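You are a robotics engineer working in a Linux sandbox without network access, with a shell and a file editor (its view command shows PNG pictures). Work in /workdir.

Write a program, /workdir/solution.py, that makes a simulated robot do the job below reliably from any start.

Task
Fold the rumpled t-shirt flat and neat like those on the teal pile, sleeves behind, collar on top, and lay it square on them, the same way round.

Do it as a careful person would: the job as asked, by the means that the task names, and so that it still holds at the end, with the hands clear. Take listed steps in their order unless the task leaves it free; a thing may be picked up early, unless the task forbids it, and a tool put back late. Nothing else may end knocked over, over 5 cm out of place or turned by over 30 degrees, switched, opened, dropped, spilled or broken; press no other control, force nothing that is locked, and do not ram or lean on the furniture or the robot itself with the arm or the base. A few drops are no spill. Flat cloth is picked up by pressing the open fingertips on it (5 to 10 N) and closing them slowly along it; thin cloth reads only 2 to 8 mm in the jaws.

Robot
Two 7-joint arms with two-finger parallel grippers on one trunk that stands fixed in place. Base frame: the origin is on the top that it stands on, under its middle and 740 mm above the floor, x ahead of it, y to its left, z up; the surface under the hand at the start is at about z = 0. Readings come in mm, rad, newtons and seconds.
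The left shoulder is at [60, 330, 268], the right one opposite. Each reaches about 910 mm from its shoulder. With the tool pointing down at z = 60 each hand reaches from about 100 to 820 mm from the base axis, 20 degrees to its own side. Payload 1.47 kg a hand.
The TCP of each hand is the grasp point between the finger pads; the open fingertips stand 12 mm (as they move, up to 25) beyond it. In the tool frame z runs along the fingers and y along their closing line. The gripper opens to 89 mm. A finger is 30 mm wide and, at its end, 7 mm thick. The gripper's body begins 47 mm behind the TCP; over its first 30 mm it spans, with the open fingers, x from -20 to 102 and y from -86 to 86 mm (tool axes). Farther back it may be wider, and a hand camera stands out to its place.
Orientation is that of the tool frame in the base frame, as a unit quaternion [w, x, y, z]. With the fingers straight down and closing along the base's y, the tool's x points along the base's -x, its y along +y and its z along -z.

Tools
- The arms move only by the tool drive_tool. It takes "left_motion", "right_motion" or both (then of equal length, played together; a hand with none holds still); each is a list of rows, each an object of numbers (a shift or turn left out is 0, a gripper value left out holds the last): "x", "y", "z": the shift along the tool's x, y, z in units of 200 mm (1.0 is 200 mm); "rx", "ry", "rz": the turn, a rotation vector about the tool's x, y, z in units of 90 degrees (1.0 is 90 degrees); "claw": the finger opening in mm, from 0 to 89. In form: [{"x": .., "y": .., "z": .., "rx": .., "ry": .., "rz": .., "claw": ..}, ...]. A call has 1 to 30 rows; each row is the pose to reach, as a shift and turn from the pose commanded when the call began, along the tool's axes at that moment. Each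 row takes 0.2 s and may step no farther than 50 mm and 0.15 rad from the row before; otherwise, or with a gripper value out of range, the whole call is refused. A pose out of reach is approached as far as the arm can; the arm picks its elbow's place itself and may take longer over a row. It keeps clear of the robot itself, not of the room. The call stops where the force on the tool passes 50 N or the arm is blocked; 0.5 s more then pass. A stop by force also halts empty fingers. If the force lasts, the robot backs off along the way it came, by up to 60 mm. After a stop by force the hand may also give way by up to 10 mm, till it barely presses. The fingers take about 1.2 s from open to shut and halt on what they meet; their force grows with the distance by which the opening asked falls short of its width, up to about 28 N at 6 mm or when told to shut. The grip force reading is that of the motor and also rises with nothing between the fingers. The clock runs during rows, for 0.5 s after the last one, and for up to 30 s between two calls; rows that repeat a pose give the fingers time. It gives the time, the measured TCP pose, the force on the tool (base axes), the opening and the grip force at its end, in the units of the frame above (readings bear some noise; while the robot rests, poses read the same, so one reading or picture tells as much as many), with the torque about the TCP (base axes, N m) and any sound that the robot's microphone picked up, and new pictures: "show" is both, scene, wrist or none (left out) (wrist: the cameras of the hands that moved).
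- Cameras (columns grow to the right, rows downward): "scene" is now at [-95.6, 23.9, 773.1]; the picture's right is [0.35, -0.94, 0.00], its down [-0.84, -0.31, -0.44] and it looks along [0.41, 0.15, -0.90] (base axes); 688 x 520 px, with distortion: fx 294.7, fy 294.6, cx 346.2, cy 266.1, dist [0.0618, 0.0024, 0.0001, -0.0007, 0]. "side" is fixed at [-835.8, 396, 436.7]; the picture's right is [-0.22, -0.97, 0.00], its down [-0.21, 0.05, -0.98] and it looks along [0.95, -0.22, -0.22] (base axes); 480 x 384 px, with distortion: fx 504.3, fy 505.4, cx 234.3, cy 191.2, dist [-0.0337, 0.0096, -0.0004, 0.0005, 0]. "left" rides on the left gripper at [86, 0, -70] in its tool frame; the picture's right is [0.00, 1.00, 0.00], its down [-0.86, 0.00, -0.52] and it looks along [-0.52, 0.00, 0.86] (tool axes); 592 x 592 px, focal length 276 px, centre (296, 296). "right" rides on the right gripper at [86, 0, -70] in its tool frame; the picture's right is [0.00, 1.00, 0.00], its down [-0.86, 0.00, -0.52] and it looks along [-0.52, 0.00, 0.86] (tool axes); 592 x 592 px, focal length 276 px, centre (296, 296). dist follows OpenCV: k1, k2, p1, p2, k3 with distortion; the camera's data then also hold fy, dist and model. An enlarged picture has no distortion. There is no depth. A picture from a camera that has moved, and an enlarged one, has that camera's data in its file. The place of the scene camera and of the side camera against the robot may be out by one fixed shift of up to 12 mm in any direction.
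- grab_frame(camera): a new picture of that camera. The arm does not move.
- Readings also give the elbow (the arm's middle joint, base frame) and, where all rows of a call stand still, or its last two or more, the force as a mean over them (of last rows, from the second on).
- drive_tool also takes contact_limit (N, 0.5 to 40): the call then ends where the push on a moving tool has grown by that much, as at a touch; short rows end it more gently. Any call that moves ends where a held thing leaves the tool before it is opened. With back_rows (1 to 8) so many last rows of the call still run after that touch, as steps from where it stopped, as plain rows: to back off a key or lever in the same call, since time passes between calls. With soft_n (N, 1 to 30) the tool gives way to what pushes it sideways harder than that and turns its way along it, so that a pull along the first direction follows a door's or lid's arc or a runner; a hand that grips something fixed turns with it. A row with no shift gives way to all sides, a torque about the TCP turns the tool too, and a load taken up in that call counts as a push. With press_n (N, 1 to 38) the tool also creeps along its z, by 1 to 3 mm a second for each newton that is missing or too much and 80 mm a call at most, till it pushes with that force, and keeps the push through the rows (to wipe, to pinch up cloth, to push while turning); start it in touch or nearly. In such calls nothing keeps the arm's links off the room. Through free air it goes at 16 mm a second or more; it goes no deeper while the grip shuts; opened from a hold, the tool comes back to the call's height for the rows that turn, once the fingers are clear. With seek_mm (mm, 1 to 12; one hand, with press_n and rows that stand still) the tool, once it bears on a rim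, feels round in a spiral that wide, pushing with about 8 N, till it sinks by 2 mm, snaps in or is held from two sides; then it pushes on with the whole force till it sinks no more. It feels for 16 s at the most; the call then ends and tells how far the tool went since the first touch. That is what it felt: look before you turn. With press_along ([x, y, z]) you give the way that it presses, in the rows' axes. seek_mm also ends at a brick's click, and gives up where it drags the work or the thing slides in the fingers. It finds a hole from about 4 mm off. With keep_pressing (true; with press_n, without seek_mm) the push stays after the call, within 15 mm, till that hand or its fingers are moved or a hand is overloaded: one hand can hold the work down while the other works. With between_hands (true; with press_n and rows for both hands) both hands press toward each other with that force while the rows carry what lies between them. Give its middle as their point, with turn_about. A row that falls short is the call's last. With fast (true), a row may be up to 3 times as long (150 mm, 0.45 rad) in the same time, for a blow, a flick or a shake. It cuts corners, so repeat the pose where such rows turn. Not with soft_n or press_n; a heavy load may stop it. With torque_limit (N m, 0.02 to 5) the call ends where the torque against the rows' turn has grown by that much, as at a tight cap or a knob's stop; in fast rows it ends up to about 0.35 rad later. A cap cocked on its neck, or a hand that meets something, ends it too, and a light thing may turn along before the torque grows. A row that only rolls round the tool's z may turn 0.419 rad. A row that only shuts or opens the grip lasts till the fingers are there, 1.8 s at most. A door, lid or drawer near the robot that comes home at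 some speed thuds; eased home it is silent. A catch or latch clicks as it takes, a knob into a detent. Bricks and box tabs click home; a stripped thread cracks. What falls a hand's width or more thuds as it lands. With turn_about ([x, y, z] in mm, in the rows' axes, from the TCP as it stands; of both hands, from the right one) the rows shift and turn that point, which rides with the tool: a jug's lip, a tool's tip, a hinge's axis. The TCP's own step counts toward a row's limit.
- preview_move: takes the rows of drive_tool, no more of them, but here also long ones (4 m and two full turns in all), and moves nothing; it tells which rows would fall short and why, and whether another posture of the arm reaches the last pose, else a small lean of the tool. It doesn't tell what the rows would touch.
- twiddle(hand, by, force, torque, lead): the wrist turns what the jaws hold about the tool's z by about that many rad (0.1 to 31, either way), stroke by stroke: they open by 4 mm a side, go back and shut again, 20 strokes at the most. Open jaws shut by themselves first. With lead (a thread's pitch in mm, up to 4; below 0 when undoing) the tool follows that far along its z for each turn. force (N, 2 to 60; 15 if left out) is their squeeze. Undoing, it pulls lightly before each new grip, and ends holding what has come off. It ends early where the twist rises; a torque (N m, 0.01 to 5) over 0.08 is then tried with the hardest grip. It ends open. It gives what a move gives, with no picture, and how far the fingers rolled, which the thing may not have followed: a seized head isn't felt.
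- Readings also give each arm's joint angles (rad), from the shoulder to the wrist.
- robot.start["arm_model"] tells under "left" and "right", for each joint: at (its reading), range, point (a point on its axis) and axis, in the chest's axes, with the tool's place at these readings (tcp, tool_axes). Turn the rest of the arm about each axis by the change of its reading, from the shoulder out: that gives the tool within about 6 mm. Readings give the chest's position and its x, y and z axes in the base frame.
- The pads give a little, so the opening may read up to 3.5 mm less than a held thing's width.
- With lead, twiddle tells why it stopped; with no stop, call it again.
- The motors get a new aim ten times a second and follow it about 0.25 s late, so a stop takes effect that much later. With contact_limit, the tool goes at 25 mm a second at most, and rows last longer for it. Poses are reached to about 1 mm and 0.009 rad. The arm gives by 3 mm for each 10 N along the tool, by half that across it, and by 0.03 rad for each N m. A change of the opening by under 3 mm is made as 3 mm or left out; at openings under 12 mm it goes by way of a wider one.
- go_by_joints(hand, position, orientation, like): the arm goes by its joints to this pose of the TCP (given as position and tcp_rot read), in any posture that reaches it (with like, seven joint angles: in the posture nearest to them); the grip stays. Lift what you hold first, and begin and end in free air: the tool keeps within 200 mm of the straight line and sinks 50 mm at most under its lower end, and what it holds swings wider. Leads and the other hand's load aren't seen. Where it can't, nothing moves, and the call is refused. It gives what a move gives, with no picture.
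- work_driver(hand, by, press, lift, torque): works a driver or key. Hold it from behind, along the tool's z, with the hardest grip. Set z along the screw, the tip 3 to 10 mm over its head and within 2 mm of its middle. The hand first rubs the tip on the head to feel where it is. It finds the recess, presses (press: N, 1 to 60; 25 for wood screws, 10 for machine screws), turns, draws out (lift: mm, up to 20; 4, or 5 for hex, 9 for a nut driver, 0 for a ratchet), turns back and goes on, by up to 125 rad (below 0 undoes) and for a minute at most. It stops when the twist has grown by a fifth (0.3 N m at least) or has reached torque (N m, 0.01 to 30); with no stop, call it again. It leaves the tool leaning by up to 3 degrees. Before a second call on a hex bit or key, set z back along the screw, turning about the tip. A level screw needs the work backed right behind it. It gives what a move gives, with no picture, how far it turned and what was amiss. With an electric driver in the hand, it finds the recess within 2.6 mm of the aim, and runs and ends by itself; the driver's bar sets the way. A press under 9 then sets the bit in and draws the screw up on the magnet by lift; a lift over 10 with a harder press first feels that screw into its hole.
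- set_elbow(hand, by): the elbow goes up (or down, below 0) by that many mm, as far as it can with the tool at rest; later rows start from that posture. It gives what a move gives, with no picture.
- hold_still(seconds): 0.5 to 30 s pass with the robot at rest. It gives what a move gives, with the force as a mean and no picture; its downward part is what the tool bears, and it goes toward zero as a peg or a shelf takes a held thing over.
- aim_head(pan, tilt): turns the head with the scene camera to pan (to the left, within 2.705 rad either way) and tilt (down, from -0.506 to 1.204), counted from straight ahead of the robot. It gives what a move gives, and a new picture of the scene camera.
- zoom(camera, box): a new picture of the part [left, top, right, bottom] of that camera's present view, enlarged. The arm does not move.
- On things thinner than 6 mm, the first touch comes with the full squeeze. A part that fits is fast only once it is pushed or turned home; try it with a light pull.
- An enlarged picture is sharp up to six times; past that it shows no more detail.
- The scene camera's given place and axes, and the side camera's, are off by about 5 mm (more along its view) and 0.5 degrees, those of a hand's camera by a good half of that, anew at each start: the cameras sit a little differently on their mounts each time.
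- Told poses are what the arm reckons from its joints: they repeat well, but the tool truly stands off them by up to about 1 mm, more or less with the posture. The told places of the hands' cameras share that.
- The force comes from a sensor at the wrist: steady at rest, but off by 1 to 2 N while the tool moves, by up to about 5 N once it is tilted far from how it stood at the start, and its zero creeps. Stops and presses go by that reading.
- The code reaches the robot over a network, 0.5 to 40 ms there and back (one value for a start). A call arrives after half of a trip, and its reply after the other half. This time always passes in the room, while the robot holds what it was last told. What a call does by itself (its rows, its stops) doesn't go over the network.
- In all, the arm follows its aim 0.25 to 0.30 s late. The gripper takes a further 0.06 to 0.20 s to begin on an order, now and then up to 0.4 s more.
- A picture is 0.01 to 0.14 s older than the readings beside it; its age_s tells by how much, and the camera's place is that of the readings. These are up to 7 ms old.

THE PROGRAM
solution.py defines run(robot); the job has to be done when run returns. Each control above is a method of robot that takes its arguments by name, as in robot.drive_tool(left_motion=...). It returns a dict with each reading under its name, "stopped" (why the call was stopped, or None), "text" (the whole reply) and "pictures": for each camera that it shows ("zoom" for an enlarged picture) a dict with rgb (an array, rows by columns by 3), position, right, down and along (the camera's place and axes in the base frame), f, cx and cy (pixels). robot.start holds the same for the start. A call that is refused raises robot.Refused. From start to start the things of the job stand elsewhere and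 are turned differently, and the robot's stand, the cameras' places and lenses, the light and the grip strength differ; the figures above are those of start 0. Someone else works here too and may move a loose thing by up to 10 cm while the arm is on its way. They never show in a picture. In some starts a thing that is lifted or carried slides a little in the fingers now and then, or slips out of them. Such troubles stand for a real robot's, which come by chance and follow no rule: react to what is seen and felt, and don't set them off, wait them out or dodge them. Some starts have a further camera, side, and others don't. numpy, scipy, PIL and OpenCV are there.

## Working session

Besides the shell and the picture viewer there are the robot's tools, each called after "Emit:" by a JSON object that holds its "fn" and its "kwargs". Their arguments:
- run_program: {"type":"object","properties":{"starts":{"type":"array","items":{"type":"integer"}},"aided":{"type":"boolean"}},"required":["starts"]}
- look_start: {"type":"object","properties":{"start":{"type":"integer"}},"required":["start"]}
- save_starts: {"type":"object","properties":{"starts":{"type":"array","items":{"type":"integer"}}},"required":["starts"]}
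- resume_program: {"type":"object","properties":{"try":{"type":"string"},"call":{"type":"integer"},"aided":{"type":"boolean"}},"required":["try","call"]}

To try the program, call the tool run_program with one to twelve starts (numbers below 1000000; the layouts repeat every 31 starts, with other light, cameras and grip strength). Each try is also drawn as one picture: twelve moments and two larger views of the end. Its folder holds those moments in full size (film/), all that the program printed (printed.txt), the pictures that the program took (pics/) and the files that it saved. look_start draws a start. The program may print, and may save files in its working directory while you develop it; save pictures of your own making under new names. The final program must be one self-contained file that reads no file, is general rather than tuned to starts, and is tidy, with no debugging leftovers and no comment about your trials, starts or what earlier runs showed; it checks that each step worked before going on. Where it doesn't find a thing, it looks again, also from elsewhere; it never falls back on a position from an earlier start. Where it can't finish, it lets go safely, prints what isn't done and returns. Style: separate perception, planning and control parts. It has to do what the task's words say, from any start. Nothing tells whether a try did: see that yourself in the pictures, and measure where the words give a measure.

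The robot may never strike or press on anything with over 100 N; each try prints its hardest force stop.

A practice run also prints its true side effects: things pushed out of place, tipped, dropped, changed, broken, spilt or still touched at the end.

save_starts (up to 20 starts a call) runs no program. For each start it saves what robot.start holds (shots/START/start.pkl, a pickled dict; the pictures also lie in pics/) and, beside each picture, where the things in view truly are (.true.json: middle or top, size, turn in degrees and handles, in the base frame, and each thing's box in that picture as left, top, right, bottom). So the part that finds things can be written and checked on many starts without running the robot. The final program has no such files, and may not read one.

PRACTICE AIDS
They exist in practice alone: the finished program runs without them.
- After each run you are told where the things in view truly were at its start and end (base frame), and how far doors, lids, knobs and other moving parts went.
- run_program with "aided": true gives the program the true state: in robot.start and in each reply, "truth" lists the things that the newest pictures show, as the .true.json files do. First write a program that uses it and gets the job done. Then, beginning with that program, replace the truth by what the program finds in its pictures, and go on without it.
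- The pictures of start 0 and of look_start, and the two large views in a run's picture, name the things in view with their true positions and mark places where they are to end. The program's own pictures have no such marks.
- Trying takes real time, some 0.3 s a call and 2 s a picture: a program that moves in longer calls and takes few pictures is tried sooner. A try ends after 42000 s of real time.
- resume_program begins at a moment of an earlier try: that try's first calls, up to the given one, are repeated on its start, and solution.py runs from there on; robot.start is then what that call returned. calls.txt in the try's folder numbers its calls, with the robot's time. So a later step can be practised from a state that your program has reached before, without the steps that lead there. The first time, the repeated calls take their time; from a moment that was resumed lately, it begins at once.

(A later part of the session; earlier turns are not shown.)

```bash
cd /workdir; ls; wc -l src/*.py; cat build.sh; nproc
```

```text
__pycache__
build.sh
cmd
dev
exp
old
pics
runs
shots
sim
solution.py
src
start0
tools
view
   80 src/a_head.py
  378 src/b_sight.py
  387 src/c_arms.py
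  347 src/d_errands.py
  448 src/e_control.py
 1640 total
#!/bin/bash
# build.sh out [overlay files...]
out=$1; shift; cd /workdir; cat src/*.py "$@" > $out
2
```

```bash
cd /workdir; cat src/d_errands.py
```

```text
# ============================================================= planning: the errands

LEVEL = (-24, 0, 24)
UPRIGHT = dict(roll=(0, 0, 0), pitch=LEVEL)
SITES_TRIED = 12
FARTHEST = 560      # for cloth that both hands are to pick up again

# How far beyond the table's edge the lower end of the open shirt is set down, by (held at
# the shoulders, front up).  The print must stay in view; a face-down shirt is taken by that end.
OVERHANG = {(True, True): 150, (False, True): 65, (True, False): 0, (False, False): -45}

# The hand camera's place, and the middle of its view beside the fingers, in the tool's axes.
CAMERA, CLEAR_VIEW, LOOK_HEIGHT = vec(86, 0, -70), vec(-0.23, 0, 0.973), 480

# Zigzags as (offset from the pack's middle, height of the fingertips).  Cloth that is
# lowered as fast as it is moved sideways lies down where it touches, and turns where
# the hands turn.
HALVING = [(-112, 265), (-102, 228), (100, 12)]
STACKING = [(85, 380), (65, 330), (-105, 160), (-15, 92), (75, 14)]
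SIDE_PINCHES = (44, -96)    # along the pack
SIDE_LINE = 90              # across it
SIDE_PATS = (-75, -10, 55)  # along the folded shirt


@dataclass
class Errand:
    """Pinch the cloth, carry it and lay it down.

    A landing is a list of stops: it starts with the cloth hanging, and its last two
    take the opened hands away.  If widest is set, the cloth is first drawn taut.  The
    collar comes to lie to the left (1) or right (-1) of the landing's heading.
    """
    name: str
    hands: tuple
    pinch: Stop
    opening: float
    landings: callable
    widest: float = 0
    collar: int = 0
    front_up: bool = False
    landing: list = None
    plan: Plan = None

    def collar_heading(self):
        return self.landing[0].heading + 90 * self.collar

    def held_line(self):
        """Points on the table along the line at which the cloth is let go."""
        return np.linspace(*(self.landing[-3].tip(h)[:2] for h in HANDS))


def stop_at(frame, across, height, gap=0, **lean):
    return Stop(raised(frame.world((0, across)), height), frame.heading, gap, **lean)


def uncrossed(heading):
    """A heading from the right hand to the left, counted so that a turn never crosses the arms."""
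    return 90 + wrap(heading - 90)


def pair_pinches(places):
    """The ways to pinch two places at once: (stop, index of the left hand's place)."""
    ways = [(uncrossed(heading_of(places[i] - places[1 - i])), i) for i in (0, 1)]
    return [(Stop(raised(places.mean(0), 0), heading, norm(places[0] - places[1]), **UPRIGHT), i)
            for heading, i in sorted(ways, key=lambda way: abs(way[0] - 90)) if abs(heading - 90) < 140]


def carries(pinch, hover):
    """Ways from a pinch to where the cloth hangs ready.

    One hand makes a wide turn once the cloth hangs free; two may need the room in front for it.
    """
    lift = replace(hover, centre=raised(pinch.centre, min(hover.centre[2], 330)), heading=pinch.heading)
    turn, aside = hover.heading - pinch.heading, (pinch.centre + hover.centre)[1] / 4
    if not pinch.gap:
        return [[lift, replace(hover, heading=pinch.heading), hover] if abs(turn) > 90 else [lift, hover]]
    in_front = replace(hover, centre=vec(390, aside, hover.centre[2]), heading=pinch.heading + turn / 2)
    return [[lift, hover], [lift, in_front, hover]][:1 + (abs(turn) > 45)]


def zigzag(frame, sense, base, gap, path, least_roll):
    """A landing along a path that counts to the frame's left (sense 1) or right (-1)."""
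    *turns, (end, low) = path
    trailing = tuple(sorted(-sense * roll for roll in (least_roll, 33, 45)))
    return [stop_at(frame, sense * across, base + height, gap, pitch=LEVEL) for across, height in turns] + [
        stop_at(frame, sense * end, base + low, gap, roll=trailing, pitch=LEVEL),
        stop_at(frame, sense * (end + 20), base + low + 55, gap, roll=trailing, pitch=LEVEL),
        stop_at(frame, sense * end, base + 180, max(gap, 220))]


def drag(site, gap, hang, depth):
    """A landing that sets the cloth's lower edge down up to so far beyond the site, and draws the rest to it.

    What finds no room is heaped under the hands.
    """
    depth, top = min(depth, hang - 15), hang + 20
    path = [(-depth, top), (0, max(top - 1.08 * depth, 30)), (0, 25), (0, 80), (-25, 180)]
    return [stop_at(site, across, height, gap) for across, height in path]


def berth_for(pile):
    """The nearest place at which both hands reach a pile that stands too far to one side."""
    across, y = toward(pile.heading + 90), np.copysign(390, pile.origin[1])
    x = pile.origin[0] + (y - pile.origin[1]) * across[0] / across[1]
    return Frame(vec(np.clip(x, 280, 340), y), pile.heading)


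class Planner:
    """Finds places on the table for each errand, and routes there that the arms can go."""

    def __init__(self, postures, table, pile):
        self.postures, self.pile, self.pack_sites = postures, pile, {}
        self.sides = [(hand, side) for hand in HANDS for side in (1, -1)
                      if self.can(self.stacking(hand, side))]
        self.berth = pile if self.sides else berth_for(pile)
        self.open_side = -1 if pile.origin[1] > 0 else 1
        self.reserved = hull_mask(np.r_[pile_points(pile, 15), pile_points(self.berth, 15)])
        free = ~self.reserved
        feet = [(arm.shoulder, 70) for arm in postures.arms.values()] + [(ball, 50) for ball in MAST[-3:]]
        for centre, radius in feet:
            free &= norm(GRID - centre[:2]) > radius
        self.clear = depth_inside(free & (GRID[..., 0] < ROOM_X[1]))
        self.room = depth_inside(free & table & (GRID[..., 0] < FARTHEST))

    def can(self, route, hands=HANDS):
        return self.postures.plan(route, hands, self.postures.rest, self.pile)

    def sites(self, footprint, fringe, headings, forward, apart=35):
        """Frames with the footprint on the free table, the handiest first.

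        The fringe may hang over the table's edge, but not lie on anything.
        """
        centres, found, tried = rectangle((140, 520), (-520, 520), 20), [], []
        for heading in headings:
            room, clear = (sample(layer, centres[:, None] + Frame(vec(0, 0), heading).world(spots)).min(1)
                           for layer, spots in ((self.room, footprint), (self.clear, fringe)))
            cost = (np.abs(centres - (forward, 0)) @ (1.3, 1) + 2 * abs(abs(heading) - 90)
                    - 3 * np.minimum(clear, 25))
            fits = (room > 0) & (clear > 0)
            found += [(c, Frame(centre, heading)) for c, centre in zip(cost[fits], centres[fits])]
        for _, site in sorted(found, key=lambda f: f[0]):
            if all(site.heading != t.heading or norm(site.origin - t.origin) > apart for t in tried):
                tried.append(site)
                yield site

    def within_reach(self, places):
        """Whether places on the table are neither too near to a shoulder nor too far from one."""
        apart = np.array([norm(places - arm.shoulder[:2]) for arm in self.postures.arms.values()])
        return 120 < apart.min() and apart.max() < 900

    def pick(self, pinch, hands):
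        """The stops down to a pinch, or None if the hands can't get there."""
        fingers = [Frame(pinch.tip(h)[:2], pinch.heading).world(rectangle((-5, 5), (-25, 25))) for h in hands]
        if pinch.centre[2] == 0 and not sample(self.clear, np.array(fingers)).all():
            return None
        above = Stop(pinch.centre + (0, 0, 170), pinch.heading, pinch.gap and max(pinch.gap, 200), (-30, 0, 30))
        stops = [above, replace(pinch, centre=pinch.centre + (0, 0, 70), roll=(-15, 0, 15)),
                 replace(pinch, centre=pinch.centre + (0, 0, 15))]
        return stops if self.can(stops, hands) else None

    def settle(self, errand):
        """The errand with the first landing that can be planned, or None."""
        pinch, pick = errand.pinch, self.pick(errand.pinch, errand.hands)
        landings = errand.landings(max(pinch.gap, 0.9 * errand.widest)) if pick else []
        for landing in itertools.islice(landings, SITES_TRIED):
            for carry in carries(pinch, replace(landing[0], gap=pinch.gap)):
                plan = self.can(pick + carry + landing, errand.hands)
                if plan and all(self.postures.swings(end, self.postures.rest) is not None
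                                for end in (plan.first, plan.last)):
                    return replace(errand, landing=landing, plan=plan)
        return None

    def resettle(self, errand, gap, joints, hang=None, front_up=False):
        """The errand planned on for the hands' true gap and the length that hangs, or None."""
        same = [replace(stop, gap=gap) for stop in errand.landing]
        site = Frame(same[-3].centre[:2], same[-3].heading)
        depth = norm(same[0].centre[:2] - site.origin)
        overhang = OVERHANG[errand.collar > 0, front_up]
        fitted = [drag(site, gap, hang, depth + overhang * share) for share in (1, 0.7, 0.4, 0)] if hang else []
        for landing in itertools.islice(itertools.chain(fitted, [same], errand.landings(gap)), SITES_TRIED):
            plan = self.postures.plan(same[:1] + landing, errand.hands, joints, self.pile, errand.plan.flips)
            if plan:
                return replace(errand, landing=landing, plan=plan, front_up=front_up)
        return None

    def heap(self, errand, joints):
        """A plan that lifts what the hands of a failed errand hold and lowers it onto the free table, or None."""
        gap = min(errand.pinch.gap, 260)
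        spot = rectangle((-90 - gap / 2, 90 + gap / 2), (-110, 110))
        sites = itertools.islice(self.sites(spot, spot, errand.landing[0].heading + vec(0, 30, -30), 280), SITES_TRIED)
        return first_of(self.postures.plan([stop_at(site, 0, height, gap) for height in (top, 60)], errand.hands,
                                           joints, self.pile, errand.plan.flips)
                        for top, site in itertools.product((540, 440), sites))

    # ------------------------------------------------------------------- landings

    def trails(self, heading, outward, way):
        """Landings that lay cloth out in a line behind the tip by which it hangs from one hand.

        The hand turns the tip to point the way if it can; otherwise the tip trails and curls up.
        """
        line = rectangle((-225, 235), (-75, 75))
        sites = self.sites(line, np.r_[line, rectangle((-280, 280), (-40, 40))], way * vec(90, 70, 110), 320)
        sites = list(itertools.islice(sites, SITES_TRIED // 2))
        for extras, site in itertools.product(((0, 360, -360), (180, -180)), sites):
            for turn in wrap(site.heading - outward) + vec(*extras):
                if abs(turn) < (220 if extras[0] == 0 else 100):
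                    yield [Stop(raised(site.world((along, 0)), height), heading + turn)
                           for along, height in ((-270, 550), (225, 25), (225, 80), (225, 180))]

    def drags(self, gap, hang, width):
        """Landings that draw the cloth toward the robot, the long and handy ones first."""
        found = []
        for depth in np.arange(hang - 15, 180, -20):
            sites = self.sites(rectangle((-gap / 2, gap / 2), (35 - depth, 10)),
                               rectangle((-width / 2, width / 2), (-depth, 35)), (90, 75, 105), 260)
            found += [(abs(site.origin[1]) + 2 * abs(site.heading - 90) - 3 * depth, drag(site, gap, hang, depth))
                      for site in itertools.islice(sites, 5)]
        return filter(self.can, (landing for _, landing in sorted(found, key=lambda f: f[0])))

    def halvings(self, gap, collar):
        """Landings that halve the shirt where it can be stacked from, first those that allow for a skew."""
        body = rectangle((-125, 125), (-105, 105))
        whole = np.r_[rectangle((-160, 160), (-112, 112)), rectangle((-200, 200), (-50, 50))]
        sites = [site for site in self.sites(body, whole, range(0, 181, 15), 330, 25)
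                 if self.within_reach(site.world(body))]
        sites = [site for k, site in enumerate(sites)
                 if sum(site.heading == other.heading for other in sites[:k]) < SITES_TRIED]
        for skews, site in itertools.product(((5, -5), (0,)), sites):
            landing, heading = zigzag(site, -collar, 0, gap, HALVING, 0), site.heading + 90 * collar
            if all(self.stackable(*site.origin, heading + skew) for skew in skews) and self.can(landing):
                yield landing

    def stackable(self, *pose):
        """Whether a pack at (x, y, heading) can be stacked."""
        if pose not in self.pack_sites:
            self.pack_sites[pose] = self.stack(Frame(vec(*pose[:2]), pose[2])) is not None
        return self.pack_sites[pose]

    def stacking(self, collar_hand, side):
        """The landing on the pile for a pack held at its left (side 1) or right (-1)."""
        ahead = SIDE[collar_hand]
        frame = Frame(self.pile.world((np.mean(SIDE_PINCHES) + 6, 0)), uncrossed(self.pile.heading + 90 - 90 * ahead))
        return zigzag(frame, side * ahead, PILE_TOP, np.ptp(SIDE_PINCHES), STACKING, 15)

    @staticmethod
    def side_pinch(pack, collar_hand, side):
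        return Stop(raised(pack.world((np.mean(SIDE_PINCHES), side * SIDE_LINE)), 0),
                    uncrossed(pack.heading + 90 - 90 * SIDE[collar_hand]), np.ptp(SIDE_PINCHES), **UPRIGHT)

    # -------------------------------------------------------------------- errands

    def draw_out(self, place, heading, way, height=0, opening=50):
        """Hang the shirt from one point and lay it out in a line, to the left (way 1) or right (-1) if it can be."""
        def errand(way, hand, turned):
            return Errand("draw out", (hand,), Stop(raised(place, height), turned, **UPRIGHT), opening,
                          lambda _: self.trails(turned, heading, way))
        hands = sorted(HANDS, key=lambda h: SIDE[h] * (self.pile.origin[1] - 0.3 * place[1]))
        return first_of(self.settle(errand(*choice))
                        for choice in itertools.product((way, -way), hands, heading + vec(0, 45, -45, 90)))

    def take_off(self):
        """Lift the shirt off the pile by its top layer, so that it falls open."""
        return self.draw_out(self.pile.origin, self.pile.heading, self.open_side, PILE_TOP + 25, 30)

    def spread(self, ends):
        """Hold the shirt taut by its ends and lay what hangs between them out flat."""
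        return first_of(self.settle(Errand("spread", HANDS, pinch, 45, lambda gap: self.drags(gap, 300, gap + 70),
                                           SLEEVE_SPAN)) for pinch, _ in pair_pinches(ends))

    def lay(self, places, by_hem):
        """Hold the shirt by its hem or its shoulders and lay it out open."""
        hang, widest, collar = (BODY_LENGTH, BODY_WIDTH, -1) if by_hem else (BODY_LENGTH - 15, SHOULDER_SPAN + 35, 1)
        return first_of(self.settle(Errand("lay", HANDS, pinch, 45, lambda gap: self.drags(gap, hang, 390),
                                           widest, collar)) for pinch, _ in pair_pinches(places))

    def halve(self, fold):
        """Lift the open shirt by its fold line and lay it down with the lower half underneath."""
        def errand(pinch, collar):
            return Errand("halve", HANDS, pinch, 45, lambda gap: self.halvings(gap, collar), FOLD_SPAN + 25, collar)
        return first_of(self.settle(errand(pinch, 1 if left_place else -1))
                        for pinch, left_place in pair_pinches(fold.world([(0, FOLD_SPAN / 2), (0, -FOLD_SPAN / 2)])))

    def turn(self, pack):
        """Lift the halved shirt by its fold and lay it down so that it can be stacked."""
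        return self.halve(Frame(pack.world((9 - PACK_LENGTH / 2, 0)), pack.heading))

    def stack(self, pack):
        """Hold the halved shirt along one side and lay it on the pile with both sides under."""
        return first_of(self.settle(Errand("stack", HANDS, self.side_pinch(pack, *way), 45,
                                           lambda _, way=way: [self.stacking(*way)])) for way in self.sides)

    def pats(self):
        """Plans that bring a hand down on each side fold of the stacked shirt, in threes: over, on, over."""
        hands = sorted(HANDS, key=lambda h: -SIDE[h] * self.pile.origin[1])
        heights = [130, 22, 90, 90, 22, 90, 90, 22, 130]
        for across in (72, -72):
            route = [Stop(raised(self.pile.world((along, across)), PILE_TOP + height), self.pile.heading + 90,
                          roll=(-15, 0, 15), pitch=LEVEL) for along, height in zip(np.repeat(SIDE_PATS, 3), heights)]
            yield first_of(self.can(route, (hand,)) for hand in hands)

    def push(self, start, end):
        """A plan that slides the pile along one of its axes by open fingers at its foot, or None."""
        line, length = Frame(start, heading_of(end - start)), norm(end - start)
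        behind = np.abs(toward(line.heading - self.pile.heading)) @ (PACK_LENGTH, PACK_WIDTH) / 2 + 6
        path = [(-50, 180), (-50, 60), (-35, 3), (length, 3), (length - 30, 12), (length - 50, 180)]
        route = [Stop(raised(line.world((along - behind, 0)), height), line.heading,
                      **(dict(roll=(-15, 0, 15), pitch=(-24, -24, 0)) if height < 100 else {}))
                 for along, height in path]
        return self.postures.plan(route, ("left" if start[1] > 0 else "right",), self.postures.rest, None)

    def from_feet(self, place):
        return min(norm(place - arm.shoulder[:2]) for arm in self.postures.arms.values())

    def pushes(self, start, end):
        """The pushes that take the pile from one place to another; the way back goes wide of the arm's foot."""
        if start[0] - end[0] > 60:
            end = end + (0, np.copysign(max(240 - self.from_feet(end), 0), end[1]))
        ahead, aside = Frame(start, self.pile.heading).local(end)[:, None] * self.pile.axes()
        corner = max(start + ahead, start + aside, key=self.from_feet)
        return filter(None, (self.push(a, b) for a, b in ((start, corner), (corner, end)) if norm(b - a) > 10))


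def first_of(candidates):
    return next((c for c in candidates if c is not None), None)


def plan_look(postures, place):
    """A hand and the joint angles of both arms for looking down on a place, or None."""
    turns = np.array(list(itertools.product(range(-180, 180, 30), range(-30, 31, 15), range(-36, 13, 12))))
    tool, found = tool_axes(*turns.T, 0), []
    sight = tool @ CLEAR_VIEW
    tcp = raised(place, 0) + sight * LOOK_HEIGHT / sight[:, 2:] - tool @ CAMERA
    slant = np.degrees(np.arccos(np.minimum(-sight[:, 2], 1)))
    for hand, away in itertools.product(HANDS, (postures.rest, postures.aside)):
        arm, other = postures.arms[hand], postures.arms[OTHER[hand]].balls(away[OTHER[hand]][None])
        q, miss = arm.reach(tcp, tool)
        balls = arm.balls(q)
        in_view = np.maximum(260 - norm(balls[:, :HAND.start, :2] - place), 0) * (balls[:, :HAND.start, 2] < 400)
        cost = (postures.discomfort(hand, q, balls) + crowding(mutual_gaps(balls, other)[:, 0]) + (slant / 6) ** 2
                + 3 * np.abs(np.sin(np.radians(turns[:, 0]))) + np.abs(turns[:, 0]) / 60 + in_view.sum(1) / 100
                + 3 * (away is postures.aside) - SIDE[hand] * place[1] / 150 + 1e4 * (miss > 1))
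        found += [(cost[k], hand, {**away, hand: q[k]}) for k in np.argsort(cost)[:3] if cost[k] < 1e3]
    return first_of((hand, joints) for _, hand, joints in sorted(found, key=lambda f: f[0])
                    if postures.swings(postures.rest, joints) is not None)
```

```bash
cd /workdir; cat src/e_control.py
```

```text
# ========================================================================= control

HOLDING = 0.8       # least opening with cloth in the jaws
TWO_LAYERS = 5.3    # and with both layers of the halved shirt
PUSHING = 70        # opening for sliding the pile
PATTING = 32        # and for pressing folds
STRETCH = 0.9       # newtons for each mm by which taut cloth is stretched


class Mishap(Exception):
    """A step did not go as planned; the next look decides how to go on."""


class Body:
    """Moves the robot and keeps its latest readings."""

    def __init__(self, robot, postures):
        self.robot, self.postures, self.now = robot, postures, dict(robot.start)
        self.head = np.array(robot.start["pictures"]["scene"]["position"])

    def call(self, tool, **arguments):
        try:
            reply = getattr(self.robot, tool)(**arguments)
        except self.robot.Refused as refusal:
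            raise Mishap(f"{tool} was refused: {refusal}") from refusal
        self.now.update(reply)
        return reply

    def joints(self):
        return {h: np.array(self.now[h + "_joint angles"]) for h in HANDS}

    def pose(self, hand):
        turn = Rotation.from_quat(np.roll(self.now[hand + "_tcp_rot"], -1))
        return np.array(self.now[hand + "_position"]), turn.as_matrix()

    def tip(self, hand):
        tcp, tool = self.pose(hand)
        return tcp + FINGERTIP * tool[:, 2]

    def holds(self, hand):
        return HOLDING < self.now[hand + "_opening"] < 20

    def picture(self, hand):
        return self.call("grab_frame", camera=hand)["pictures"][hand]

    def row(self, hand, pose, claw):
        tcp, tool = self.pose(hand)
        shift = tool.T @ (pose[0] - tcp) / 200
        turn = Rotation.from_matrix(tool.T @ pose[1]).as_rotvec() / (np.pi / 2)
        row = dict(zip(("x", "y", "z", "rx", "ry", "rz"), np.r_[shift, turn].tolist()))
        return row if claw is None else {**row, "claw": claw}

    def rows_through(self, goals, stride):
        starts = [{h: self.pose(h) for h in goals[0]}] + goals
        return [row for a, b in zip(starts, goals) for row in rows_between(a, b, stride)]

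    def drive(self, goals, stride=47, claw=None, **options):
        """Move through the poses; returns why the robot stopped early, if it did."""
        rows = self.rows_through(goals, stride)
        motions = {h + "_motion": [self.row(h, row[h], claw) for row in rows[:30]] for h in goals[0]}
        stopped = self.call("drive_tool", **motions, **options)["stopped"]
        return stopped if stopped or len(rows) <= 30 else self.drive(rows[30:], stride, claw, **options)

    def follow(self, goals, stride=47, claw=None):
        """Move through the poses with the elbows kept up, and make sure of arriving."""
        if all(norm(self.pose(h)[0] - tcp) < 2 and np.allclose(self.pose(h)[1], tool, atol=0.03)
               for goal in goals for h, (tcp, tool) in goal.items()):
            return
        rows = self.rows_through(goals, stride)
        while rows:
            count = self.postures.rows_till_sag(rows, self.joints())
            stopped = self.drive(rows[:count], stride, claw)
            if stopped or any(norm(self.pose(h)[0] - tcp) > 15 for h, (tcp, _) in rows[count - 1].items()):
                raise Mishap(stopped or "an arm fell short")
            for hand in goals[0]:
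                if self.postures.sagged(hand, self.joints()[hand], 0.75):
                    self.call("set_elbow", hand=hand, by=150)
            rows = rows[count:]

    def shifted(self, shifts):
        return [{h: (self.pose(h)[0] + shift, self.pose(h)[1]) for h, shift in shifts.items()}]

    def grip(self, hands, openings, **options):
        self.call("drive_tool", **{h + "_motion": [{"claw": float(w)} for w in openings] for h in hands}, **options)

    def assume(self, joints):
        """Take both empty hands to these postures."""
        swings = first_of(self.postures.swings(self.joints(), joints, gap) for gap in (SAFE_GAP - 5, 3))
        if swings is None:
            self.disentangle()
            raise Mishap("the arms had no clear way")
        for hand, goal in swings:
            if not self.swing(hand, goal):
                tcps, tools = self.postures.arms[hand].forward(np.linspace(self.joints()[hand], goal, 9)[1:])[:2]
                self.follow([{hand: pose} for pose in zip(tcps, tools)])

    def swing(self, hand, goal):
        """Go to a posture by the joints; returns whether the robot found a way there."""
        tcp, tool = (a[0] for a in self.postures.arms[hand].forward(goal[None])[:2])
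        try:
            stopped = self.call("go_by_joints", hand=hand, position=tcp.tolist(), like=goal.tolist(),
                                orientation=np.roll(Rotation.from_matrix(tool).as_quat(), 1).tolist())["stopped"]
        except Mishap:
            return False
        if stopped:
            raise Mishap(stopped)
        return True

    def disentangle(self):
        """Send a hand to its rest by any way that the robot finds; failing that, move both a little toward it."""
        rest = self.postures.rest
        ways = {h: self.postures.arms[h].forward(rest[h][None])[0][0] - self.pose(h)[0] for h in HANDS}
        if not any(self.swing(h, rest[h]) for h in HANDS if norm(ways[h]) > 20):
            for hand, way in ways.items():
                self.drive(self.shifted({hand: way / 3}))

    def glance(self, point):
        """A picture from the head, turned toward a point."""
        sight = point - self.head
        return self.call("aim_head", pan=np.radians(heading_of(sight)).item(),
                         tilt=min(np.arctan2(-sight[2], norm(sight[:2])).item(), 1.2))["pictures"]["scene"]

    def pinch(self, hands, opening, force=7):
        """Press the fingertips on the cloth and close them slowly along it."""
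        self.grip(hands, [opening] * 7 + list(opening * vec(0.75, 0.5, 0.25, 0)), press_n=force)
        for _ in range(2):
            for hand in hands:
                if self.now[hand + "_opening"] > 12:
                    self.grip([hand], self.now[hand + "_opening"] * vec(0.5, 0), press_n=force)
        self.check_hold(hands)

    def take_both_layers(self, hands):
        """Pinch again, wider and harder, with each hand that has only the upper layer."""
        for opening in (56, 66):
            thin = [h for h in hands if self.now[h + "_opening"] < TWO_LAYERS]
            if thin:
                self.grip(thin, [opening])
                self.pinch(thin, opening, 10)

    def check_hold(self, hands):
        if not all(self.holds(h) for h in hands):
            raise Mishap("a hand has no cloth")

    def tauten(self, widest):
        """Move the hands apart till the cloth pulls, then ease it; returns their gap."""
        line = self.tip("left") - self.tip("right")
        if widest > norm(line):
            self.drive(self.shifted({h: SIDE[h] * unit(line) * (widest - norm(line)) / 2 for h in HANDS}),
                       4.5, contact_limit=3)
        pull = np.mean([-SIDE[h] * unit(line) @ self.now[h + "_contact_force"] for h in HANDS])
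        if pull > 1.5:
            self.follow(self.shifted({h: -SIDE[h] * unit(line) * (pull / STRETCH + 4) / 2 for h in HANDS}))
        return norm(self.tip("left") - self.tip("right"))

    def let_go(self):
        """Open the hands that are shut, low over the table if they can get there, and raise them."""
        hands = [h for h in HANDS if self.now[h + "_opening"] < 20]
        back = min(0, 360 - max([self.tip(h)[0] for h in hands], default=0))
        for height, pull in ((100, back), (100, 0), (200, 0)):
            down = self.shifted({h: vec(pull, 0, min(height - self.tip(h)[2], 0)) for h in hands})
            if any(self.holds(h) for h in hands) and self.postures.track(down, self.joints())[0]:
                self.drive(down)
                break
        if hands:
            self.grip(hands, [50])
        up = {h: vec(0, 0, 170 - self.tip(h)[2]) for h in HANDS if self.tip(h)[2] < 160}
        if up:
            self.drive(self.shifted(up))


# ========================================================================= the job

ROUNDS = 40
LAST_ERRAND = 1650      # seconds after which no errand is begun
LAST_REFOLDING = 1050   # and after which a shirt on the pile is left as it lies
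MOST_MISSES = 7         # in a row, before the job is given up
MOST_LAYS = 4           # in a row, before the shirt is drawn out anew


class Job:
    """Looks, chooses the errand that brings the shirt nearest to done, and runs it."""

    def __init__(self, robot):
        self.postures = Postures(robot.start)
        self.body = Body(robot, self.postures)
        self.table = self.planner = self.place = self.home = None
        self.done, self.misses, self.unchecked = [], 0, False
        self.faults = ["the shirt does not lie folded on the pile"]

    def look(self, place):
        """A picture from above a place."""
        found = plan_look(self.postures, place[:2] + 25 * min(self.misses, 2) * toward(130 * self.misses))
        if found is None:
            raise Mishap("there is no pose to look from")
        hand, joints = found
        self.body.assume(joints)
        if self.body.now[hand + "_opening"] < 80:
            self.body.grip([hand], [89])
        return self.body.picture(hand)

    def sweep(self):
        """Pictures of the table from more and more places."""
        for place in ((340, 330), (340, -330)):
            yield self.look(place)
        for place in ((300, 0), (260, 560), (260, -560), (450, 200), (450, -200)):
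            if self.table is None or sample(self.table, place):
                yield self.look(place)

    def survey(self):
        """Find the table and the pile."""
        pictures = []
        for picture in self.sweep():
            pictures.append(picture)
            if len(pictures) > 1:
                self.table = find_table(View(pictures, 0))
                pile = first_of(find_pile([p]) for p in pictures[::-1])
                if pile and self.table is not None and self.measure_pile(pile.origin):
                    return
        raise Mishap("the pile was not found")

    def measure_pile(self, place):
        """Take the pile's place from straight above; returns whether it was found."""
        pile = find_pile([self.look(place)])
        if pile and norm(pile.origin - place) > 40:
            pile = find_pile([self.look(pile.origin)])
        if pile:
            self.planner = Planner(self.postures, self.table, pile)
        return pile is not None

    def find_shirt(self):
        """The loose shirt seen from above, or None if it is not on the table."""
        def spot(pictures):
            if View(pictures, PILE_TOP - 5).bare(pile_points(self.planner.pile, -25)):
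                self.survey()
            return Shirt.find(pictures, self.table, self.planner.pile)

        first = [] if self.place is None else [self.look(self.place)]
        for picture in itertools.chain(first, self.sweep()):
            shirt, pictures = spot([picture]), [picture]
            if shirt and norm(shirt.middle - picture["position"][:2]) > 150:
                pictures = [self.look(shirt.middle)]
                shirt = spot(pictures)
            if shirt and len(shirt.hidden()) > 0.05 * len(shirt.outline.points):
                shirt = spot(pictures + [self.look(shirt.hidden().mean(0))])
            if shirt:
                return shirt
        return None

    def just_did(self, name):
        return bool(self.done) and self.done[-1].name == name

    def lays_in_a_row(self):
        return len(list(itertools.takewhile(lambda errand: errand.name == "lay", self.done[::-1])))

    def options(self, shirt):
        """The errands that would help, best first; None for those that can't be planned."""
        last = self.done[-1] if self.done else None
        body = shirt.body(last.collar_heading()) if self.just_did("lay") and shirt.area > HALF_OPEN else None
        hem_far = body is not None and toward(body.heading)[0] < 0
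        if self.misses < 3:
            if self.just_did("halve"):
                yield self.for_pack(shirt.pack(last.collar_heading()))
            elif body:
                yield self.for_open_shirt(shirt, body, hem_far)
            elif shirt.area > HALF_OPEN and self.lays_in_a_row() < MOST_LAYS:
                yield from self.for_half_open_shirt(shirt)
        # The shoulders will show at the sleeve's end of the line, and both hands reach its inner end.
        way = -1 if last is None else self.planner.open_side * (1 if hem_far else -1)
        if self.just_did("draw out"):
            ends = np.array([shirt.inward(end, 18 + 8 * self.misses)[0] for end in shirt.ends()])
            way = -np.sign((last.landing[1].centre - last.landing[0].centre)[1])
            if norm(ends[0] - ends[1]) > 335 and self.misses < 2:
                yield self.planner.spread(ends)
        tips = shirt.tips(last and last.held_line(), way)
        for k in range(len(tips)):
            yield self.planner.draw_out(*shirt.inward(tips[(k + self.misses) % len(tips)], 18), way)

    def for_half_open_shirt(self, shirt):
        """Lay it out by its shoulders or hem; a hem that is out of reach is drawn out by its corner."""
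        shoulders, hem = shirt.shoulders(), shirt.hem()
        if shoulders is not None:
            yield self.planner.lay(shoulders, False)
        elif hem is not None:
            yield self.planner.lay(hem, True)
            yield self.planner.draw_out(*shirt.inward(shirt.outline.nearest(hem[0]), 18), self.planner.open_side)

    def for_open_shirt(self, shirt, body, hem_far):
        """Halve it if it lies flat and front up; if it lies face down, turn it over by its far end."""
        fold = shirt.fold_line(body)
        if fold:
            return self.planner.halve(fold)
        if self.done[-1].front_up or self.lays_in_a_row() >= MOST_LAYS:
            return None
        places = shirt.end_places(body, *((-1, HEM_SPAN) if hem_far else (1, SHOULDER_SPAN)))
        return None if places is None else self.planner.lay(places, hem_far)

    def for_pack(self, pack):
        """Stack it, or move it to where it can be stacked from."""
        if pack and self.measure_pile(self.planner.pile.origin):
            return self.planner.stack(pack) or self.planner.turn(pack)
        return None

    def adjust(self, errand):
        """Draw the hanging shirt taut, and fit the landing to how it hangs."""
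        body, hang = self.body, ()
        gap = body.tauten(errand.widest)
        body.check_hold(HANDS)
        if errand.name == "lay":
            left, right = body.tip("left"), body.tip("right")
            hang = hanging(body.glance((left + right) / 2 - (0, 0, 200)), left, right)
        fitted = first_of(self.planner.resettle(errand, gap - slack, body.joints(), *hang) for slack in (0, 12))
        if fitted is None and gap < errand.landing[0].gap - 8:
            raise Mishap("there is no way to lay the shirt down")
        return fitted or errand

    def carry_out(self, errand, shirt):
        """Run an errand; if it fails with the shirt in the air, set that down on the table."""
        try:
            self.pick_up(errand, shirt)
            self.lay_down(self.adjust(errand) if errand.widest else errand)
        except Mishap:
            if any(self.body.holds(h) and self.body.tip(h)[2] > 120 for h in errand.hands):
                plan = self.planner.heap(errand, self.body.joints())
                if plan:
                    self.body.follow(sum(plan.legs, []), 40)
            raise

    def pick_up(self, errand, shirt):
        body, hands = self.body, errand.hands
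        above, near, down, *carry = errand.plan.legs[:-len(errand.landing)]
        body.assume(errand.plan.first)
        if shirt and View([body.picture(h) for h in hands], 4).bare(shirt.core):
            raise Mishap("the shirt has been moved")
        body.follow(above + near + down, 40, errand.opening)
        body.pinch(hands, errand.opening)
        if errand.name == "stack":
            body.take_both_layers(hands)
        body.follow(sum(carry, []))
        if errand.name == "draw out":
            body.call("hold_still", seconds=1)
        body.check_hold(hands)

    def lay_down(self, errand):
        body, hands = self.body, errand.hands
        self.place = (errand.landing[0].centre + errand.landing[-3].centre)[:2] / 2
        *lay, withdraw, rise = errand.plan.legs[-len(errand.landing):]
        for leg in lay:
            body.follow(leg, 28 if errand.name in ("halve", "stack") else 40)
            body.check_hold(hands)
        body.grip(hands, [28 if errand.name == "stack" else 40])
        self.done.append(errand)
        self.unchecked = errand.name == "stack"
        body.follow(withdraw + rise, 30)

    def slide_pile(self, start, end):
        for plan in self.planner.pushes(start, end):
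            self.body.assume(plan.first)
            self.body.follow(sum(plan.legs, []), 20, PUSHING)

    def fetch_pile(self):
        """Slide the pile to where both hands reach it; it will go back a little clearer of the arm's foot."""
        pile, berth = self.planner.pile, self.planner.berth
        if self.home is None:
            self.home = pile.origin + (0, np.copysign(12, pile.origin[1]))
        self.slide_pile(pile.origin, berth.origin)
        if not self.measure_pile(berth.origin):
            self.survey()

    def restore_pile(self):
        """Slide the pile back if it was fetched; returns whether it is in its place."""
        if self.home is None:
            return True
        between = (self.home + self.planner.pile.origin) / 2
        cells = Stack(self.look(between), between).cells
        if cells is None:
            raise Mishap("the pile is not to be seen")
        if norm(cells.mean(0) - self.home) < 22:
            return True
        self.slide_pile(cells.mean(0), self.home)
        return False

    def pat(self):
        """Press the side folds of the stacked shirt flat."""
        for plan in filter(None, self.planner.pats()):
            self.body.assume(plan.first)
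            for k in range(1, len(plan.legs), 3):
                self.body.follow(sum(plan.legs[max(k - 2, 0):k + 1], []), 30, PATTING)
                self.body.grip(plan.flips, [PATTING] * 5, press_n=4)
            self.body.follow(plan.legs[-1], 30)

    def inspect(self):
        """Look at the shirt on the pile; returns whether it is to stay as it lies."""
        pile = self.planner.pile
        faults, self.unchecked = Stack(self.look(pile.origin), pile.origin).faults(pile), False
        if faults and self.body.now["t"] < LAST_REFOLDING:
            print("Folding again:", " and ".join(faults))
            return False
        self.faults = faults
        return True

    def advance(self):
        """Take the next step; returns whether the folding is over."""
        if self.planner is None:
            self.survey()
        if self.unchecked:
            if self.misses < 4:
                self.pat()
            return self.inspect()
        if self.body.now["t"] > LAST_ERRAND:
            return True
        shirt = None if self.just_did("stack") and not self.misses else self.find_shirt()
        if shirt and not self.planner.sides and not self.planner.reserved[shirt.region].any():
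            self.fetch_pile()
            return False
        errand = first_of(self.options(shirt)) if shirt else self.planner.take_off()
        if errand is None:
            raise Mishap("no way was found to take hold of the shirt")
        print("Step:", errand.name)
        self.carry_out(errand, shirt)
        self.misses = 0
        return False

    def persist(self, step, tries):
        """Repeat a step till it reports success; returns whether it did."""
        self.misses = 0
        for _ in range(tries):
            try:
                if step():
                    return True
            except (Mishap, ValueError) as mishap:      # the latter if a picture holds nothing to measure
                print("A step went wrong:", mishap)
                self.misses += 1
                with contextlib.suppress(Mishap):
                    self.body.let_go()
                if self.misses == MOST_MISSES:
                    break
        return False


def run(robot):
    job = Job(robot)
    job.persist(job.advance, ROUNDS)
    if job.faults:
        print("Not done:", " and ".join(job.faults))
    else:
        print("The shirt lies folded on the pile.")
    if not job.persist(job.restore_pile, 6):
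        print("Not done: the pile is not back in its place.")
```

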